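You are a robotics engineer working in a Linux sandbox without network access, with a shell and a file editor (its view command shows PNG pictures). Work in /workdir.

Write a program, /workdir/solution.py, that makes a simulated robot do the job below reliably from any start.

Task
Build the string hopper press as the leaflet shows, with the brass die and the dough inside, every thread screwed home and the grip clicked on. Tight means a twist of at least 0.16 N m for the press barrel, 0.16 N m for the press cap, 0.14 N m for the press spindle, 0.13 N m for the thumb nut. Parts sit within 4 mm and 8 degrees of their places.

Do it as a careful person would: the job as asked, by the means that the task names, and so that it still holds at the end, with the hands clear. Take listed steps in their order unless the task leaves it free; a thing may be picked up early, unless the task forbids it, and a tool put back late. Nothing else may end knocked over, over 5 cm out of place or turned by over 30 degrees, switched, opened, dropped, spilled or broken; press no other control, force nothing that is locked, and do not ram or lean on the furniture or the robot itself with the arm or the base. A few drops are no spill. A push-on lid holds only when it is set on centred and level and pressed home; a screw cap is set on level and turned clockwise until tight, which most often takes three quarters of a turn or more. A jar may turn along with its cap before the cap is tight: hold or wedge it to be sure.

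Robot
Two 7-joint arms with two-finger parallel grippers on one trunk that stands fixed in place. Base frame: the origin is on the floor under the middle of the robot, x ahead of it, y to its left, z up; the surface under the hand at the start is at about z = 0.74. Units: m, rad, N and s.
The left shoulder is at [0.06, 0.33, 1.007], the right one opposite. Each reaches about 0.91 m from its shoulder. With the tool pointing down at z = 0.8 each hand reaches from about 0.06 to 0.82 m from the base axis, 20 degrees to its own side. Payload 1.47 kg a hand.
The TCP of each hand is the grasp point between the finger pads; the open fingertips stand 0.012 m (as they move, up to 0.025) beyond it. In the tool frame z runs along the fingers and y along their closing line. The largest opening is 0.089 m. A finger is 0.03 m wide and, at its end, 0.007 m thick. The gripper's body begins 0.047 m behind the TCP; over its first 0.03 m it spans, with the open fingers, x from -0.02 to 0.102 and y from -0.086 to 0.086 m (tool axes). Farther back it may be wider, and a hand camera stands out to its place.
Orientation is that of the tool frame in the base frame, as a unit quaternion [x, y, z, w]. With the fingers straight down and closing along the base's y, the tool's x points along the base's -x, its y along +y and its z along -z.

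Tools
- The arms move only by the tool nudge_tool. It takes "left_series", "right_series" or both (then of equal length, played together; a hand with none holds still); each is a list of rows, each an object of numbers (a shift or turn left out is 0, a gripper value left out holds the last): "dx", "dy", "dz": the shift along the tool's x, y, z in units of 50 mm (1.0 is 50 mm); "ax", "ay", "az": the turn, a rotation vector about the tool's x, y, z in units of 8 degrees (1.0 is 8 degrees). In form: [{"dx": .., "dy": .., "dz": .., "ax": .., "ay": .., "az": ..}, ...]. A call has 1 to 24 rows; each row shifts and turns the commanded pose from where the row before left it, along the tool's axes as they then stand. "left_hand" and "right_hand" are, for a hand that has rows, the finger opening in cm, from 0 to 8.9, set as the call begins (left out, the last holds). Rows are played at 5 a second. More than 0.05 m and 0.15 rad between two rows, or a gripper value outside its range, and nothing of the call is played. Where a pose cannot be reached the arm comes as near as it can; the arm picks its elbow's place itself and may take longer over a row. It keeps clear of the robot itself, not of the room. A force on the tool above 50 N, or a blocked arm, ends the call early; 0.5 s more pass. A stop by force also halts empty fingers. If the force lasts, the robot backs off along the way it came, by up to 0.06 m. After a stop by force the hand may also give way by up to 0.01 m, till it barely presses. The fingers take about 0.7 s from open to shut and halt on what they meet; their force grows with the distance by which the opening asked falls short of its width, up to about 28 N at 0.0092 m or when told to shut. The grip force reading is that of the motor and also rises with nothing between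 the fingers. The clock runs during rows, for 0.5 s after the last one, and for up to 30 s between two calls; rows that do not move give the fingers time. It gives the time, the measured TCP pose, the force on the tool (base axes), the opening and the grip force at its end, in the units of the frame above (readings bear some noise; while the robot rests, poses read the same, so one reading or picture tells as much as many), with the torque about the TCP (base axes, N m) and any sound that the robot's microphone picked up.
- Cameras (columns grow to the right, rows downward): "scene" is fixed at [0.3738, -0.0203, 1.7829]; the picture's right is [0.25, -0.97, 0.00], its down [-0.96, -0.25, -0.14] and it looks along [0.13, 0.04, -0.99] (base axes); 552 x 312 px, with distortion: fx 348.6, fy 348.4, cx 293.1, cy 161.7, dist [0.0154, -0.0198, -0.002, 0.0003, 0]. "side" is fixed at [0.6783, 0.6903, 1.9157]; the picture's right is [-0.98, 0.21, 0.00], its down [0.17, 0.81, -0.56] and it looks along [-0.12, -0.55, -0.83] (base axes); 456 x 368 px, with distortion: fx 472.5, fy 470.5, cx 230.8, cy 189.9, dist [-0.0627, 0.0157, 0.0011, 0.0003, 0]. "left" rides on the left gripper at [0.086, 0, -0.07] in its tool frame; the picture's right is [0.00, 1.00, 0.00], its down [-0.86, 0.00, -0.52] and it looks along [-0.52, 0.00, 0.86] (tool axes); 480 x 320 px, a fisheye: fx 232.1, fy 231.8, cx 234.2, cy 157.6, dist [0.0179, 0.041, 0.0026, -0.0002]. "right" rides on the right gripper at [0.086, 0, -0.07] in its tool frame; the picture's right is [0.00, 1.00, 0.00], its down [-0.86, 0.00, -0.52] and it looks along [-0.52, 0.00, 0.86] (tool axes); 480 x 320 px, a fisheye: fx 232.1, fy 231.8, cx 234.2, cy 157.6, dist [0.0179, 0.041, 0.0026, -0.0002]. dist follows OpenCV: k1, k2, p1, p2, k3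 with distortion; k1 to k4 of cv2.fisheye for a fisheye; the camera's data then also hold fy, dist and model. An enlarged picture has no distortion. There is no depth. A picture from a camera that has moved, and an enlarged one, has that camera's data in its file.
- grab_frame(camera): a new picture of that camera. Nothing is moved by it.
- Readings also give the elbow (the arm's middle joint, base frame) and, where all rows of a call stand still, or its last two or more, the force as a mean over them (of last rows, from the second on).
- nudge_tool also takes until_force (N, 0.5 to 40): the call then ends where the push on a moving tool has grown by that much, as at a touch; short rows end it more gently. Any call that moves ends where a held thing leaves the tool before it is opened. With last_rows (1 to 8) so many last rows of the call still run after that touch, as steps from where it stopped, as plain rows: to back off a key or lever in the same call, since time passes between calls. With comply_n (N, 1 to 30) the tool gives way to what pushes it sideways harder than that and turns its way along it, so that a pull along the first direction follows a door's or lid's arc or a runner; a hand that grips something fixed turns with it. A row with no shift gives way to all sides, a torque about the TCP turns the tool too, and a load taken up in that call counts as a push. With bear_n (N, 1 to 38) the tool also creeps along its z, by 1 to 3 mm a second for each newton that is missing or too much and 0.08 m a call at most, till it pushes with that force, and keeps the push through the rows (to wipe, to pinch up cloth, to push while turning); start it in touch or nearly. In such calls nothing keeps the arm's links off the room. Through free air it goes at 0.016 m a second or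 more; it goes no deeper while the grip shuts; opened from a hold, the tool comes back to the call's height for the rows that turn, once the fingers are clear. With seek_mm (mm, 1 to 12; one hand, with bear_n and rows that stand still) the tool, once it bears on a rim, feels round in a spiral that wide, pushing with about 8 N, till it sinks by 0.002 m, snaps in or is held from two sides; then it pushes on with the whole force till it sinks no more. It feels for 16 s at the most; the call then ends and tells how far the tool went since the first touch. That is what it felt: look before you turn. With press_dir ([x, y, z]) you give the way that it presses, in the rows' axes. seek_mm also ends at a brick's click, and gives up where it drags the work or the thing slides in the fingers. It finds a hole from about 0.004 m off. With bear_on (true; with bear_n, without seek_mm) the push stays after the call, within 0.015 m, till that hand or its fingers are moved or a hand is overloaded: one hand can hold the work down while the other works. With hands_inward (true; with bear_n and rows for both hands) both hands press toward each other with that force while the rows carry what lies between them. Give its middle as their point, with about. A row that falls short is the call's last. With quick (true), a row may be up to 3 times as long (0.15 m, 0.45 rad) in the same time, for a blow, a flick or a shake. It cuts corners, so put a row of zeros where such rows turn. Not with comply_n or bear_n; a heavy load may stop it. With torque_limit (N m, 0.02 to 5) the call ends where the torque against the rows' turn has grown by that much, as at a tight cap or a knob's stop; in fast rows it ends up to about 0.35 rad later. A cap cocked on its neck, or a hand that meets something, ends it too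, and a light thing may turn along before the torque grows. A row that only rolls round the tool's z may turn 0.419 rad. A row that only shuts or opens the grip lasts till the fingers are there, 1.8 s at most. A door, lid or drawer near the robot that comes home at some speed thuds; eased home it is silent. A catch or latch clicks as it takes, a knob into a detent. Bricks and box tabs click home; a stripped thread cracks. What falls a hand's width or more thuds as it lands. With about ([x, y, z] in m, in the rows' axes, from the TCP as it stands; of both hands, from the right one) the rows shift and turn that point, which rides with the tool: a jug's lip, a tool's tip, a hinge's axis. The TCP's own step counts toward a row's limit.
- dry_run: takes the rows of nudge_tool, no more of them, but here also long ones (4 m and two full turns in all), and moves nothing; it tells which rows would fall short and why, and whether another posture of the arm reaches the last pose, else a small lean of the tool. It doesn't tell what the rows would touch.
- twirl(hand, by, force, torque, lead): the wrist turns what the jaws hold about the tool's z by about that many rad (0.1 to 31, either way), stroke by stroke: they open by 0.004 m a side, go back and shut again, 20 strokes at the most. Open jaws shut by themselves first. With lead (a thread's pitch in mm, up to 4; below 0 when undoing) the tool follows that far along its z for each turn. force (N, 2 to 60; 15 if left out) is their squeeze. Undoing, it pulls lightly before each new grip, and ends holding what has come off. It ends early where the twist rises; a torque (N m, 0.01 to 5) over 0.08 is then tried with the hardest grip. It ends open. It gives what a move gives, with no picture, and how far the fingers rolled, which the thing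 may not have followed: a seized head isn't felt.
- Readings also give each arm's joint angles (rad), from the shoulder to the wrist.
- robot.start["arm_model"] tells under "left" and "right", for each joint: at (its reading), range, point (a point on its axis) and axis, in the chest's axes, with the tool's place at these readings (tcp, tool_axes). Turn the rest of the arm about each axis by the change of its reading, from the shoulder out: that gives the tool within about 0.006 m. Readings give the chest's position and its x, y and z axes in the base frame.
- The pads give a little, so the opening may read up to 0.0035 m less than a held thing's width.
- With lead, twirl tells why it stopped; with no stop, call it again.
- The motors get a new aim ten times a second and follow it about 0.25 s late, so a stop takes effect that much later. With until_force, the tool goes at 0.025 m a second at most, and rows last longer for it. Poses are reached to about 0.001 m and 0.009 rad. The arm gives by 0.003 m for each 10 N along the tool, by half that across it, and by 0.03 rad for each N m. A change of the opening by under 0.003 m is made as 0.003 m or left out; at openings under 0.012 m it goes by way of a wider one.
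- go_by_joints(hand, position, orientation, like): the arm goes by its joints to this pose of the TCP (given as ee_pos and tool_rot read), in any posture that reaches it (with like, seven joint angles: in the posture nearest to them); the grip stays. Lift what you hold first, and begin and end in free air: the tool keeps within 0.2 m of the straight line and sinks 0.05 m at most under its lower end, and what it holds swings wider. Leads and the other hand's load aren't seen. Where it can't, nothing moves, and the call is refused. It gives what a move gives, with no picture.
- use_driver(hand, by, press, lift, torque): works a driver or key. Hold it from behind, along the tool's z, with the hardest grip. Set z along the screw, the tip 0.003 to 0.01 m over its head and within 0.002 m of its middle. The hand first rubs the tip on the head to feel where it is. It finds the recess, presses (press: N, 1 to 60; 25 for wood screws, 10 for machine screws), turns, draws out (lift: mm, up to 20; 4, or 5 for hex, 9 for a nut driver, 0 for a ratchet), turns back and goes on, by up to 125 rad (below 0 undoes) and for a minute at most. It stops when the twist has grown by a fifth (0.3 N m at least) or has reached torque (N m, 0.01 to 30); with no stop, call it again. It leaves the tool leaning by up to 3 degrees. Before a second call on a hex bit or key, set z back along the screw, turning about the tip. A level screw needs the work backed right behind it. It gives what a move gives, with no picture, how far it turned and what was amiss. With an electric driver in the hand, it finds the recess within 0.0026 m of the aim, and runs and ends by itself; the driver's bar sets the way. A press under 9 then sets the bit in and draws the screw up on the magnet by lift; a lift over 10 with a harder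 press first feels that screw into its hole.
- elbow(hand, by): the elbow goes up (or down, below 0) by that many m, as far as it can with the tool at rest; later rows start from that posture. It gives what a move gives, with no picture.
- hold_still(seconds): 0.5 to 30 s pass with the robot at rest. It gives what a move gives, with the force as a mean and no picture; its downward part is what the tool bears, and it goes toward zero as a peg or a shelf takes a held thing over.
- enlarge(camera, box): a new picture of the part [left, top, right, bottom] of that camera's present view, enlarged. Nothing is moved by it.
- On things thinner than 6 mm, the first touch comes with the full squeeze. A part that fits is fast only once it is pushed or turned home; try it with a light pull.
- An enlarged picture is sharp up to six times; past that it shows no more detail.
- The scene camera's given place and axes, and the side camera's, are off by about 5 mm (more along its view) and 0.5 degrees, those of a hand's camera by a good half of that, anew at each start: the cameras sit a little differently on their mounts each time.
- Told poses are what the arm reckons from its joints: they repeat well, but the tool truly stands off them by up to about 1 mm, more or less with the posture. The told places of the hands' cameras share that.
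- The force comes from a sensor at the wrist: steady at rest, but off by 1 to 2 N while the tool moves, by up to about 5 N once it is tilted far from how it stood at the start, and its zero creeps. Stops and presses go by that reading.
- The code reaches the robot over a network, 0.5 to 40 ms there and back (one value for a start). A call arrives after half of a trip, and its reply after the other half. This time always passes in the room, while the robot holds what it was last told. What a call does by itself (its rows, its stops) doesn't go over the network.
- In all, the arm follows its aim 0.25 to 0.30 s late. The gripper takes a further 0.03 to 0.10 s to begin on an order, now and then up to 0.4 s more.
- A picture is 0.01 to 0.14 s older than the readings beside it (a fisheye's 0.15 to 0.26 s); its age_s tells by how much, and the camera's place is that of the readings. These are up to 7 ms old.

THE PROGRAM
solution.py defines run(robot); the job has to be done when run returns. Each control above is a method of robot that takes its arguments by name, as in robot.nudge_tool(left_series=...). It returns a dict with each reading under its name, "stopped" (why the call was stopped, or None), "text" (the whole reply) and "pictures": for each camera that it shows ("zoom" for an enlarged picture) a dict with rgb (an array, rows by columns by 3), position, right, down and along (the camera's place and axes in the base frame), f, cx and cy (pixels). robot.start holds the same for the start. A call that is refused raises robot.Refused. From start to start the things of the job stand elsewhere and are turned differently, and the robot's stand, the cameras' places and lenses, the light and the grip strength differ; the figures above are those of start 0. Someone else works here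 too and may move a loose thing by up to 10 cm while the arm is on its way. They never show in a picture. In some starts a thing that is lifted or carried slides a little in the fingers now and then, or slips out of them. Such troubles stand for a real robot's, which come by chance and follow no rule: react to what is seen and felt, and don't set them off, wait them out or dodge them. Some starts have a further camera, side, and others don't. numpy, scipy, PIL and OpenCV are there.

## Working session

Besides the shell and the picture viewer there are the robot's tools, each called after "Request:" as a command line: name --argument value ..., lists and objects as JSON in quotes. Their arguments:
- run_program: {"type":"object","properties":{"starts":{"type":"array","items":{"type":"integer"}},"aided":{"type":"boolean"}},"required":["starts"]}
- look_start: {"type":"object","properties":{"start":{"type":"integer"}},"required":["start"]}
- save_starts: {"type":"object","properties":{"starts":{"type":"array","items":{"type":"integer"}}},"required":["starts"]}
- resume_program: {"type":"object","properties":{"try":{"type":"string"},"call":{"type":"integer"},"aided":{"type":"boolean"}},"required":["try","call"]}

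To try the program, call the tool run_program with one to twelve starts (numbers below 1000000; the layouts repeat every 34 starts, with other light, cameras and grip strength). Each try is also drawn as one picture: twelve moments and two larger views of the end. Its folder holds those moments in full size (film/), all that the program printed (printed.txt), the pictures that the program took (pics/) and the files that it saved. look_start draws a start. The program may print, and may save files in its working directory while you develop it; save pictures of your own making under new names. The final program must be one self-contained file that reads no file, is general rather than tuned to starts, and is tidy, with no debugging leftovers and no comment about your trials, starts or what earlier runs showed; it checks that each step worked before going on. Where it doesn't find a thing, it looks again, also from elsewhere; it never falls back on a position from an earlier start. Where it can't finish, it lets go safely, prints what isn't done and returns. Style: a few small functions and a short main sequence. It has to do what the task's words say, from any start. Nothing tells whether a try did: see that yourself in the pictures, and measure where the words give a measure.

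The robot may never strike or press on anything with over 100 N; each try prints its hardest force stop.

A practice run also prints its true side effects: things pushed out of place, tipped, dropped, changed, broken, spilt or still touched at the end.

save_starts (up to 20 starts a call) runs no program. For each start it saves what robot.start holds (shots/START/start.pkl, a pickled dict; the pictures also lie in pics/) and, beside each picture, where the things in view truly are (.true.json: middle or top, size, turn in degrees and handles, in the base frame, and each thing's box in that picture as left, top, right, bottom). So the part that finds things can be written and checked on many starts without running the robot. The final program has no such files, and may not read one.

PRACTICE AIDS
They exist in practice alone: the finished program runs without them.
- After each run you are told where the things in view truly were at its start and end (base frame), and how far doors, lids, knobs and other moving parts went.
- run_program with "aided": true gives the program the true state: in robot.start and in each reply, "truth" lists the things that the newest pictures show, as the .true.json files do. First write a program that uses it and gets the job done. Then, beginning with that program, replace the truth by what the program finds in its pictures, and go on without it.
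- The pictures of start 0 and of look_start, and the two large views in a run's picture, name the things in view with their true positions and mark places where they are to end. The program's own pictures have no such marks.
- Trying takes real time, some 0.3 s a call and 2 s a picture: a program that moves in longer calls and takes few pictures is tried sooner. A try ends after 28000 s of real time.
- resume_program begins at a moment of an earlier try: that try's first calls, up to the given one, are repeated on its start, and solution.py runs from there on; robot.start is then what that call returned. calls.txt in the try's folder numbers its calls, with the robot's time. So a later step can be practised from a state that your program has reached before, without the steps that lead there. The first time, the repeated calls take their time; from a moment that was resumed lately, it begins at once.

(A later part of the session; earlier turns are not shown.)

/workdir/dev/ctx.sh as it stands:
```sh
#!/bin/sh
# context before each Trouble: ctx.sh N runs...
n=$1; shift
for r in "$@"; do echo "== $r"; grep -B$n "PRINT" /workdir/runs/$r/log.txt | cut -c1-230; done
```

Request:
run_program --starts '[85,86,87,88,89,90,91]' --aided true

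```text
start 85: the program ran to its end; ended at 1213 s after 502 calls; force stops 0; side effects: none; picture: runs/046_start85/film.png
truly, at the start (base frame, m): press stand middle [0.713, -0.047, 0.796], turned -90.0 degrees; brass die middle [0.579, 0.094, 0.757], turned 34.0 degrees; rice dough roll middle [0.741, 0.303, 0.76], turned 3.0 degrees; press piston middle [0.736, 0.128, 0.76], turned -97.0 degrees; press crank middle [0.633, -0.296, 0.762], turned 72.0 degrees; press barrel middle [0.837, -0.054, 0.777], turned -138.0 degrees; press cap middle [0.713, -0.207, 0.767], turned -61.0 degrees; press spindle middle [0.857, 0.008, 0.76], turned -75.0 degrees; thumb nut middle [0.683, -0.278, 0.759], turned -35.0 degrees; crank grip middle [0.677, -0.376, 0.751], turned -133.0 degrees; steel star die middle [0.623, 0.188, 0.757], turned 90.0 degrees
truly, at the end (base frame, m): press stand middle [0.631, -0.072, 0.796], turned -93.0 degrees; brass die middle [0.631, -0.072, 0.843], turned 61.0 degrees; rice dough roll middle [0.631, -0.074, 0.872], turned -54.0 degrees; press piston middle [0.631, -0.072, 0.904], turned -119.0 degrees; press crank middle [0.604, -0.065, 0.979], turned 166.0 degrees; press barrel middle [0.631, -0.072, 0.873], turned 95.0 degrees; press cap middle [0.631, -0.072, 0.92], turned -62.0 degrees; press spindle middle [0.631, -0.072, 0.952], turned 166.0 degrees; thumb nut middle [0.631, -0.072, 0.988], turned -42.0 degrees; crank grip middle [0.575, -0.058, 0.992], turned 142.0 degrees
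[396s #206] Trouble: stopped in row 5 (left hand): the held thing left the tool; the commanded pose is now the measured one

start 86: the program ran to its end; ended at 1388 s after 561 calls; force stops 0; side effects: none; picture: runs/046_start86/film.png
truly, at the start (base frame, m): press stand middle [0.663, 0.103, 0.796], turned -90.0 degrees; brass die middle [0.564, 0.266, 0.757], turned 121.0 degrees; rice dough roll middle [0.756, 0.385, 0.772], turned -47.0 degrees; press piston middle [0.665, 0.264, 0.76], turned -111.0 degrees; press crank middle [0.543, -0.098, 0.762], turned -22.0 degrees; press barrel middle [0.769, 0.248, 0.777], turned 83.0 degrees; press cap middle [0.647, -0.045, 0.767], turned -62.0 degrees; press spindle middle [0.779, 0.026, 0.762], turned 145.0 degrees; thumb nut middle [0.758, -0.212, 0.749], turned -36.0 degrees; crank grip middle [0.806, -0.152, 0.761], turned -138.0 degrees; steel star die middle [0.573, 0.338, 0.757], turned 90.0 degrees; beech board middle [0.663, 0.103, 0.757], turned -90.0 degrees
truly, at the end (base frame, m): press stand middle [0.581, 0.058, 0.796], turned -90.0 degrees; brass die middle [0.581, 0.058, 0.843], turned 121.0 degrees; rice dough roll middle [0.579, 0.058, 0.872], turned -99.0 degrees; press piston middle [0.58, 0.059, 0.904], turned -134.0 degrees; press crank middle [0.558, 0.074, 0.979], turned 145.0 degrees; press barrel middle [0.581, 0.058, 0.873], turned -106.0 degrees; press cap middle [0.581, 0.058, 0.92], turned -53.0 degrees; press spindle middle [0.581, 0.058, 0.953], turned 56.0 degrees; thumb nut middle [0.581, 0.058, 0.988], turned -73.0 degrees; crank grip middle [0.534, 0.091, 0.992], turned -38.0 degrees
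[494s #244] Trouble: the piston is not where it was

start 87: the program ran to its end; ended at 1110 s after 445 calls; force stops 0; side effects: none; picture: runs/046_start87/film.png
truly, at the start (base frame, m): press stand middle [0.663, 0.053, 0.796], turned -90.0 degrees; brass die middle [0.598, 0.188, 0.757], turned 1.0 degrees; rice dough roll middle [0.679, 0.278, 0.772], turned -22.0 degrees; press piston middle [0.658, 0.193, 0.76], turned 90.0 degrees; press crank middle [0.661, -0.191, 0.762], turned -161.0 degrees; press barrel middle [0.748, 0.193, 0.792], turned 90.0 degrees; press cap middle [0.653, -0.087, 0.767], turned 90.0 degrees; press spindle middle [0.71, -0.089, 0.762], turned 30.0 degrees; thumb nut middle [0.76, -0.238, 0.759], turned -155.0 degrees; crank grip middle [0.712, -0.278, 0.751], turned -74.0 degrees; green napkin middle [0.638, -0.513, 0.763], its own corners [[0.653, -0.517, 0.741], [0.671, -0.41, 0.741], [0.606, -0.445, 0.754], [0.621, -0.633, 0.741]], 23% lying open
truly, at the end (base frame, m): press stand middle [0.587, 0.017, 0.796], turned -90.0 degrees; brass die middle [0.586, 0.017, 0.843], turned -3.0 degrees; rice dough roll middle [0.588, 0.018, 0.872], turned -53.0 degrees; press piston middle [0.586, 0.016, 0.904], turned 94.0 degrees; press crank middle [0.559, 0.013, 0.979], turned -173.0 degrees; press barrel middle [0.587, 0.017, 0.873], turned 94.0 degrees; press cap middle [0.587, 0.017, 0.92], turned 73.0 degrees; press spindle middle [0.587, 0.017, 0.953], turned 98.0 degrees; thumb nut middle [0.587, 0.017, 0.988], turned -157.0 degrees; crank grip middle [0.529, 0.009, 0.992], turned -100.0 degrees

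start 88: the program ran to its end; ended at 1396 s after 599 calls; force stops 0; side effects: none; picture: runs/046_start88/film.png
truly, at the start (base frame, m): press stand middle [0.613, 0.053, 0.796], turned -90.0 degrees; brass die middle [0.494, 0.205, 0.757], turned 63.0 degrees; rice dough roll middle [0.606, 0.286, 0.772], turned -178.0 degrees; press piston middle [0.74, 0.053, 0.76], turned 121.0 degrees; press crank middle [0.662, -0.193, 0.762], turned -9.0 degrees; press barrel middle [0.729, 0.193, 0.777], turned -144.0 degrees; press cap middle [0.599, -0.117, 0.767], turned 73.0 degrees; press spindle middle [0.752, -0.042, 0.762], turned -143.0 degrees; thumb nut middle [0.609, -0.242, 0.759], turned -22.0 degrees; crank grip middle [0.487, -0.141, 0.761], turned 144.0 degrees; steel star die middle [0.523, 0.288, 0.757], turned 90.0 degrees; beech board middle [0.613, 0.053, 0.757], turned -90.0 degrees
truly, at the end (base frame, m): press stand middle [0.577, 0.038, 0.796], turned -89.0 degrees; brass die middle [0.577, 0.038, 0.843], turned 76.0 degrees; rice dough roll middle [0.577, 0.039, 0.872], turned 168.0 degrees; press piston middle [0.577, 0.039, 0.904], turned 141.0 degrees; press crank middle [0.551, 0.027, 0.979], turned -158.0 degrees; press barrel middle [0.577, 0.038, 0.873], turned 89.0 degrees; press cap middle [0.577, 0.038, 0.92], turned 86.0 degrees; press spindle middle [0.577, 0.038, 0.953], turned -66.0 degrees; thumb nut middle [0.577, 0.038, 0.988], turned -15.0 degrees; crank grip middle [0.523, 0.016, 0.992], turned 127.0 degrees
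[156s #103] Trouble: stopped (left hand): the held thing left the tool; the commanded pose is now the measured one
[851s #361] Trouble: stopped (right hand): the held thing left the tool; the commanded pose is now the measured one
[905s #390] Trouble: stopped (right hand): the held thing left the tool; the commanded pose is now the measured one

start 89: the program ran to its end; ended at 1073 s after 443 calls; force stops 0; side effects: none; picture: runs/046_start89/film.png
truly, at the start (base frame, m): press stand middle [0.603, -0.006, 0.796], turned -91.0 degrees; brass die middle [0.528, 0.158, 0.757], turned -53.0 degrees; rice dough roll middle [0.684, 0.34, 0.76], turned 176.0 degrees; press piston middle [0.623, 0.152, 0.76], turned -145.0 degrees; press crank middle [0.62, -0.253, 0.762], turned -68.0 degrees; press barrel middle [0.72, 0.129, 0.777], turned 163.0 degrees; press cap middle [0.604, -0.135, 0.767], turned -17.0 degrees; press spindle middle [0.685, -0.158, 0.788], turned 89.0 degrees; thumb nut middle [0.669, -0.32, 0.75], turned -4.0 degrees; crank grip middle [0.504, -0.144, 0.761], turned 177.0 degrees; steel star die middle [0.518, 0.231, 0.757], turned 89.0 degrees; beech board middle [0.603, -0.006, 0.757], turned -91.0 degrees
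truly, at the end (base frame, m): press stand middle [0.597, -0.01, 0.796], turned -92.0 degrees; brass die middle [0.597, -0.011, 0.843], turned -97.0 degrees; rice dough roll middle [0.598, -0.011, 0.872], turned -137.0 degrees; press piston middle [0.596, -0.01, 0.904], turned -165.0 degrees; press crank middle [0.571, -0.022, 0.979], turned -156.0 degrees; press barrel middle [0.597, -0.01, 0.873], turned 107.0 degrees; press cap middle [0.597, -0.01, 0.92], turned 17.0 degrees; press spindle middle [0.597, -0.01, 0.953], turned 115.0 degrees; thumb nut middle [0.597, -0.01, 0.988], turned -10.0 degrees; crank grip middle [0.544, -0.034, 0.992], turned 157.0 degrees

start 90: the program ran to its end; ended at 1176 s after 470 calls; force stops 0; side effects: none; picture: runs/046_start90/film.png
truly, at the start (base frame, m): press stand middle [0.607, 0.062, 0.796], turned -92.0 degrees; brass die middle [0.599, 0.336, 0.757], turned 85.0 degrees; rice dough roll middle [0.718, 0.407, 0.76], turned -178.0 degrees; press piston middle [0.608, 0.202, 0.76], turned 88.0 degrees; press crank middle [0.641, -0.246, 0.76], turned -36.0 degrees; press barrel middle [0.681, 0.215, 0.777], turned -143.0 degrees; press cap middle [0.591, -0.078, 0.767], turned 88.0 degrees; press spindle middle [0.711, -0.11, 0.762], turned -142.0 degrees; thumb nut middle [0.528, -0.168, 0.759], turned -7.0 degrees; crank grip middle [0.717, -0.193, 0.761], turned 93.0 degrees; beech board middle [0.607, 0.062, 0.757], turned -92.0 degrees; steel star die middle [0.527, 0.3, 0.757], turned 88.0 degrees
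truly, at the end (base frame, m): press stand middle [0.565, 0.048, 0.796], turned -96.0 degrees; brass die middle [0.565, 0.048, 0.843], turned 85.0 degrees; rice dough roll middle [0.566, 0.047, 0.872], turned -107.0 degrees; press piston middle [0.566, 0.048, 0.904], turned 83.0 degrees; press crank middle [0.538, 0.053, 0.979], turned 170.0 degrees; press barrel middle [0.565, 0.048, 0.873], turned 44.0 degrees; press cap middle [0.565, 0.048, 0.92], turned 95.0 degrees; press spindle middle [0.565, 0.048, 0.953], turned -99.0 degrees; thumb nut middle [0.565, 0.048, 0.988], turned 21.0 degrees; crank grip middle [0.508, 0.058, 0.992], turned 125.0 degrees

start 91: the program ran to its end; ended at 1111 s after 457 calls; force stops 0; side effects: none; picture: runs/046_start91/film.png
truly, at the start (base frame, m): press stand middle [0.663, 0.053, 0.796], turned -90.0 degrees; brass die middle [0.533, 0.195, 0.757], turned -55.0 degrees; rice dough roll middle [0.767, 0.313, 0.772], turned -155.0 degrees; press piston middle [0.656, 0.211, 0.76], turned -141.0 degrees; press crank middle [0.593, -0.199, 0.762], turned 85.0 degrees; press barrel middle [0.748, 0.193, 0.792], turned 90.0 degrees; press cap middle [0.675, -0.132, 0.767], turned -108.0 degrees; press spindle middle [0.742, -0.132, 0.762], turned 140.0 degrees; thumb nut middle [0.772, -0.203, 0.759], turned 92.0 degrees; crank grip middle [0.771, -0.302, 0.751], turned 116.0 degrees; steel star die middle [0.573, 0.288, 0.757], turned 90.0 degrees; beech board middle [0.663, 0.053, 0.757], turned -90.0 degrees
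truly, at the end (base frame, m): press stand middle [0.59, 0.006, 0.796], turned -89.0 degrees; brass die middle [0.591, 0.006, 0.843], turned -52.0 degrees; rice dough roll middle [0.592, 0.005, 0.872], turned 178.0 degrees; press piston middle [0.591, 0.006, 0.904], turned -160.0 degrees; press crank middle [0.563, 0.0, 0.979], turned -167.0 degrees; press barrel middle [0.59, 0.006, 0.873], turned 61.0 degrees; press cap middle [0.59, 0.006, 0.92], turned -110.0 degrees; press spindle middle [0.59, 0.006, 0.953], turned 104.0 degrees; thumb nut middle [0.59, 0.006, 0.988], turned 90.0 degrees; crank grip middle [0.534, -0.007, 0.992], turned -105.0 degrees
```

```bash
cd /workdir; grep -h -E "ODD|refused" runs/046_*/log.txt | cut -c1-250; echo cracks: $(cat runs/0[34]*/log.txt | grep -ci crack); grep -h "heard" runs/04[3-6]*/log.txt | sed 's/.*heard/heard/' | sort | uniq -c; tail -12 runs/046_start87/log.txt | cut -c1-200; tail -3 runs/046_start87/calls.txt; sh dev/ctx.sh 3 046_start86 | cut -c1-200
```

```text
[663s #321] refused go_by_joints it found no way there; nothing moved
[665s #323] refused go_by_joints it found no way there; nothing moved
[1053s #411]   ODD posture right 3 from [0.12, 0.11, 0.01, 2.02, 1.32, 1.28, -2.08] asked [0.81, -0.01, 0.0, 1.81, -0.2, 1.03, -2.11] got [0.5, -0.01, 0.31, 1.81, -0.2, 1.03, -2.11]
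cracks: 0
     20 heard: snap']
      5 heard: thud']
      1 heard: thud, thud']
[1070s #424]   upright grip 0.71 [530.4   4.7 976.8] tilt 0.1 yaw -166 ERR [ 0.4 -0.3  0.8]
[1070s #424] click grip
[1078s #428]   stop nudge_tool stopped in row 11 (right hand): the force on the tool change
[1078s #428]    ['heard: snap']
[1086s #436]   seen grip [0.7, 0.57] [530.9   4.7 975.6] tilt 0.2 yaw -164 moved [ 0.5 -0.1 -1.2] ERR [ 0.9 -0.4  0.6]
[1086s #436]   upright grip 0.70 [530.8   4.7 975.6] tilt 0.0 yaw -163 ERR [ 0.8 -0.4  0.6]
[1086s #436] screw thumb nut
[1090s #440]   fit approach thumb nut 0.57 moved [-0.3  0.6 -0. ] turned [ 0. -0. -0.] ERR [ 0.4 -0.4  0.9]
[1105s #443]   stop twirl the twist at the wrist rose to the torque asked for
[1105s #443]    ['fingers rolled: 0.017', 'stopped: the twist at the wrist rose to the torque asked for']
[1107s #444] clear_hands
[1110s #445] end splits 2 MB 590 ['brass die', 'barrel', 'dough', 'piston', 'cap', 'spindle', 'crank', 'thumb nut', 'grip']
443 1104.7 s twirl
444 1107.2 s nudge_tool
445 1110.2 s go_by_joints
== 046_start86
[484s #236] lower left True off [ 0.3 -0.   0.1] force [-0.9 -0.1  0.1] cpu 0
[494s #244]   seen piston [0.51, 0.34] [580.9  57.7 896.6] tilt 2.6 yaw 0 moved [-0.6 -0.3  1.8] ERR [ 0.5 -1.1  2.2]
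[494s #244]   upright piston 0.40 [580.9  57.7 896.8] tilt 0.0 yaw -1 ERR [ 0.9 -1.3  2.5]
[494s #244] PRINT Trouble: the piston is not where it was [87.7, 34.4]
```

Request:
save_starts --starts '[87]'

```text
shots/87: start.pkl, pics/000_scene.true.json, pics/000_right.true.json, pics/000_left.true.json, pics/000_side.true.json
```

```bash
cd /workdir; ls; wc -l src/*.py solution.py; cat dev/probe.py; cat dev/hook.py
```

```text
__pycache__
dev
pics
runs
shots
solution.py
src
start0
    94 src/00_head.py
   147 src/10_shapes.py
   108 src/15_things.py
   189 src/20_vision.py
   176 src/25_find.py
   267 src/30_arm.py
   186 src/40_plan.py
   465 src/50_job.py
  1744 solution.py
  3376 total


def run(robot):
    np.set_printoptions(precision=3,suppress=True,linewidth=200)
    now=robot.start
    class R:
        Refused=robot.Refused; start=pickle.load(open('/workdir/shots/53/start.pkl','rb'))
        def __getattr__(s,k): return getattr(robot,k)
    cell=Cell(R()); cell.reading={**cell.reading,**now}; cell.n=408
    rec=[r for r in pickle.load(open('/workdir/runs/039_start53/rec.pkl','rb')) if r['n']==408][0]
    by={t.name:t for t in (*PARTS,STAND,LEGS,STAR_DIE,TABLE,BOARD,SOCKET,LEAFLET,WALLS)}
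    cell.places={by[n]:w for n,w in rec['places'].items() if n in by}; cell.mounted+=list(PARTS[:-1])
    for a in cell.arms: a.lens.correction=rec['views'][0]['corr']; a.lens.board_colour=rec['views'][0]['board']
    cc=cell.call
    def call(c,**a):
        r=cc(c,**a)
        if c!='enlarge':
            g=robot.grab_frame(camera='scene'); t={x['name']:x for x in g['truth']}
            _print(cell.n,c,{k:np.round(v,3) for k,v in a.items() if k in('like','position')},'\n   ',r['text'][:160].replace('\n',' | '),'\n   R',cell.arms[1].joints,cell.arms[1].tool[:3,3],'L',cell.arms[0].joints,t.get('press crank',{}).get('yaw'),t.get('press stand',{}).get('centre'))
        return r
    cell.call=call
    _print(cell.arms[1].joints,cell.arms[0].joints)
    clear_hands(cell)
    overviews(cell,*SURVEYS[0])


# ---- dev hooks
import pickle, time, traceback, os
np.set_printoptions(precision=1, suppress=True, linewidth=200)
_CELL=[None]; _REC=[]; _LOG=open('log.txt','w')
def log(*a):
    print(f"[{_CELL[0].reading['t']:.0f}s #{_CELL[0].n}]",*a,file=_LOG,flush=True)
_print=print; _TB=[]
def print(*a,**k):
    if 'file' not in k and __import__('sys').exc_info()[0] not in (None,Trouble): a=(*a,traceback.format_exc()[-700:]) if not _TB else a; _TB.append(1)
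    if 'file' not in k and _CELL[0]: log('PRINT',*a,[round(x.opening*1000,1) for x in _CELL[0].arms]); a=(f"[{_CELL[0].reading['t']:.0f}s #{_CELL[0].n}]",*a)
    _print(*a,**k)
_ci=Cell.__init__
def _init(s,r): s.n=0; s.truth={}; _CELL[0]=s; _ci(s,r)
Cell.__init__=_init
_cc=Cell.call
def _call(s,c,**a):
    s.n+=1
    try: r=_cc(s,c,**a)
    except s.robot.Refused as e: log('refused',c,str(e)[:150]); raise
    for t in r.get('truth',[]): s.truth[t['name']]=t
    if r.get('stopped'): log('  stop',c,r['stopped'][:60] if 'as was asked' in r['stopped'] else r['stopped'][:150])
    if 'seek_mm' in a: log('  seek',[l for l in r['text'].splitlines() if 'touch' in l])
    x=[l for l in r['text'].splitlines() if 'heard' in l or (c=='twirl' and ('rolled' in l or 'stopped' in l))]
    if x: log('  ',x)
    if c=='enlarge': s.last=r['pictures']['zoom']['rgb']
    return r
Cell.call=_call
_look=Arm.look; _RGB={}
def _l(s,*a):
    v=_look(s,*a); v.colours=v.colours.view(_Tag); v.colours.png=cv2.imencode('.png',s.cell.last)[1]; return v
class _Tag(np.ndarray):
    def __array_wrap__(s,o,*a,**k): return np.asarray(o)
    def __getitem__(s,k): return np.asarray(s)[k]
Arm.look=_l
def _d(w): return f"{w[:3,3]*1000} tilt {angle_between(w[:3,2],Z)/DEG:.1f} yaw {np.arctan2(w[1,0],w[0,0])/DEG:.0f}"
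_TN={'brass die':'brass die','barrel':'press barrel','dough':'rice dough roll','piston':'press piston','cap':'press cap','spindle':'press spindle','crank':'press crank','thumb nut':'thumb nut','grip':'crank grip','stand':'press stand'}
def _err(thing,w):
    t=_CELL[0].truth.get(_TN.get(thing.name))
    if not t or 'centre' not in t: return ''
    return f"ERR {(apply(w,thing.middle)-np.array(t['centre']))*1000}"
_fs=fit
def _keep(tag,thing,guess,where,score,views):
    _REC.append(dict(tag=tag,n=_CELL[0].n,thing=thing.name,guess=guess,where=where,score=score,truth=_CELL[0].truth.get(_TN.get(thing.name)),
      places={t.name:w for t,w in views[0].places.items()},
      views=[dict(jpg=v.colours.png,corr=v.lens.correction,board=v.lens.board_colour,told=v.told,focus=v.focus,centre=v.centre,tool=v.hand[1],opening=round(2000*v.hand[0].solids[0].high[1]*-1)) for v in views]))
_fit=fit; _depth=[0]
def fit(thing,where,views,*a,**k):
    s,w=_fit(thing,where,views,*a,**k); who=traceback.extract_stack(limit=2)[0].name
    if who=='<genexpr>' and traceback.extract_stack(limit=3)[0].name=='measure_load': _ALT.append((s,w,views))
    if traceback.extract_stack(limit=2)[0].name=='find_stand': _FS.append(f'{s:.2f}@{(w[:2,3]*1000).round()}')
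    if who in ('approach','measure_load','measure_press','calibrate'):
        log(f'  fit {who} {thing.name} {s:.2f} moved',(apply(w,thing.middle)-apply(where,thing.middle))*1000,'turned',where[:3,:3]@turn_between(where,w)/DEG,_err(thing,w)); _keep(who,thing,where,w,s,views)
    if who=='sightings' and thing in _CELL[0].places and _CELL[0].on_press(thing): _UP.append((s,thing,w,views,where))
    return s,w
_UP=[]; _ALT=[]; _FS=[]
_ml=measure_load
def _m(arm):
    _ALT.clear(); p=arm.load.part; h=arm.held
    _ml(arm); s,w,v=[a for a in _ALT if np.allclose(a[1],arm.held)][0]
    log(f'  fit measure_load {p.name} {s:.2f} moved',(apply(w,p.middle)-apply(h,p.middle))*1000,'turned',h[:3,:3]@turn_between(h,w)/DEG,_err(p,w),'truth tilt',_CELL[0].truth.get(_TN[p.name],{}).get('tilt')); _keep('measure_load',p,h,w,s,v)
measure_load=_m
_cand=candidates
def candidates(thing,views,places,count,expected=()):
    c=_cand(thing,views,places,count,expected)
    if count!=4 and len(expected):
        b=max(c,key=first); log('  seen',thing.name,[round(float(x[0]),2) for x in c],_d(b[2]),'moved',(apply(b[2],thing.middle)-apply(expected[0],thing.middle))*1000,_err(thing,b[2])); _keep('inspect',thing,expected[0],b[2],b[0],views)
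    elif c:
        b=max(c,key=first); _SUR.append(f'{thing.name[-5:]} {b[0]:.2f} {_err(thing,b[2])[4:]}')
        if thing is not STAR_DIE and _CELL[0].truth and norm(np.array(_CELL[0].truth.get(_TN[thing.name],{}).get('centre',[0,0,0]))-apply(b[2],thing.middle))>0.015: _keep('survey',thing,b[2],b[2],b[0],views)
    return c
_SUR=[]
def _sur(r,*a):
    s='; '.join(_SUR)+' FOUND '+str([t.name for t in r]); _SUR.clear(); return s
def _wrap(name,show=None):
    f=globals()[name]
    def g(*a,**k):
        t=time.process_time(); 
        if not show: log(name,*[x.name for x in a if hasattr(x,'name')])
        r=f(*a,**k)
        if show: log(name,*[x.name for x in a if hasattr(x,'name')],show(r,*a),f'cpu {time.process_time()-t:.0f}')
        return r
    globals()[name]=g
def _h(r,arm,part):
    if r[1] is None: return 'none'
    g=r[1].grip; t=arm.cell.places[part]@g
    return f"cost {r[0]:.1f} w {r[1].width*1000:.0f}/{r[1].opening*1000:.0f} lean {angle_between(t[:3,2],-Z)/DEG:.0f} slant {angle_between(g[:3,2],-Z)/DEG:.0f} tip {apply(g,fingertip(r[1].width)*Z)*1000}"
for n in ('mount','set_down','set_on','screw','click','survey','clear_hands'): _wrap(n)
_wrap('plan_hold',_h); _wrap('plan_rest',lambda r,a:_d(r)); _wrap('plan_seat',lambda r,a,h:None if r is None else _d(r))
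_wrap('lower',lambda r,a,g:f"{r} off {(a.held-g)[:3,3]*1000} force {a.read('contact_force')}")
_wrap('grasp',lambda r,a,h:f"w {a.opening*1000:.1f} f {a.read('grip_force')}")
_wrap('recognise',_sur)
_wrap('find_stand',lambda r,*a:(' '.join(_FS),_FS.clear())[0]+_err(STAND,r))
_insp=inspect
def inspect(arm,thing):
    _UP.clear()
    try: _insp(arm,thing)
    finally:
        if _UP: s,t,w,v,g=max(_UP,key=first); log('  upright',t.name,f'{s:.2f}',_d(w),_err(t,w)); _keep('upright',t,g,w,s,v) if thing in _CELL[0].mounted else None
_run=run
def run(robot):
    try: _run(robot)
    finally:
        pickle.dump(_REC,open('rec.pkl','wb')); log('end','splits',_SPL[0]//2,'MB',__import__('resource').getrusage(0).ru_maxrss//1000,[t.name for t in _CELL[0].mounted][2:])
_sw=Arm.swing
def _s(s,j,splits=3):
    a=s.joints; _sw(s,j,splits)
    if splits==2 and _SPL[0]==0: pass
    if splits<3: _SPL[0]+=1
    if np.abs(s.joints-j).max()>0.3: log('  ODD posture',s.name,splits,'from',a.round(2).tolist(),'asked',j.round(2).tolist(),'got',s.joints.round(2).tolist())
_SPL=[0]; Arm.swing=_s
```

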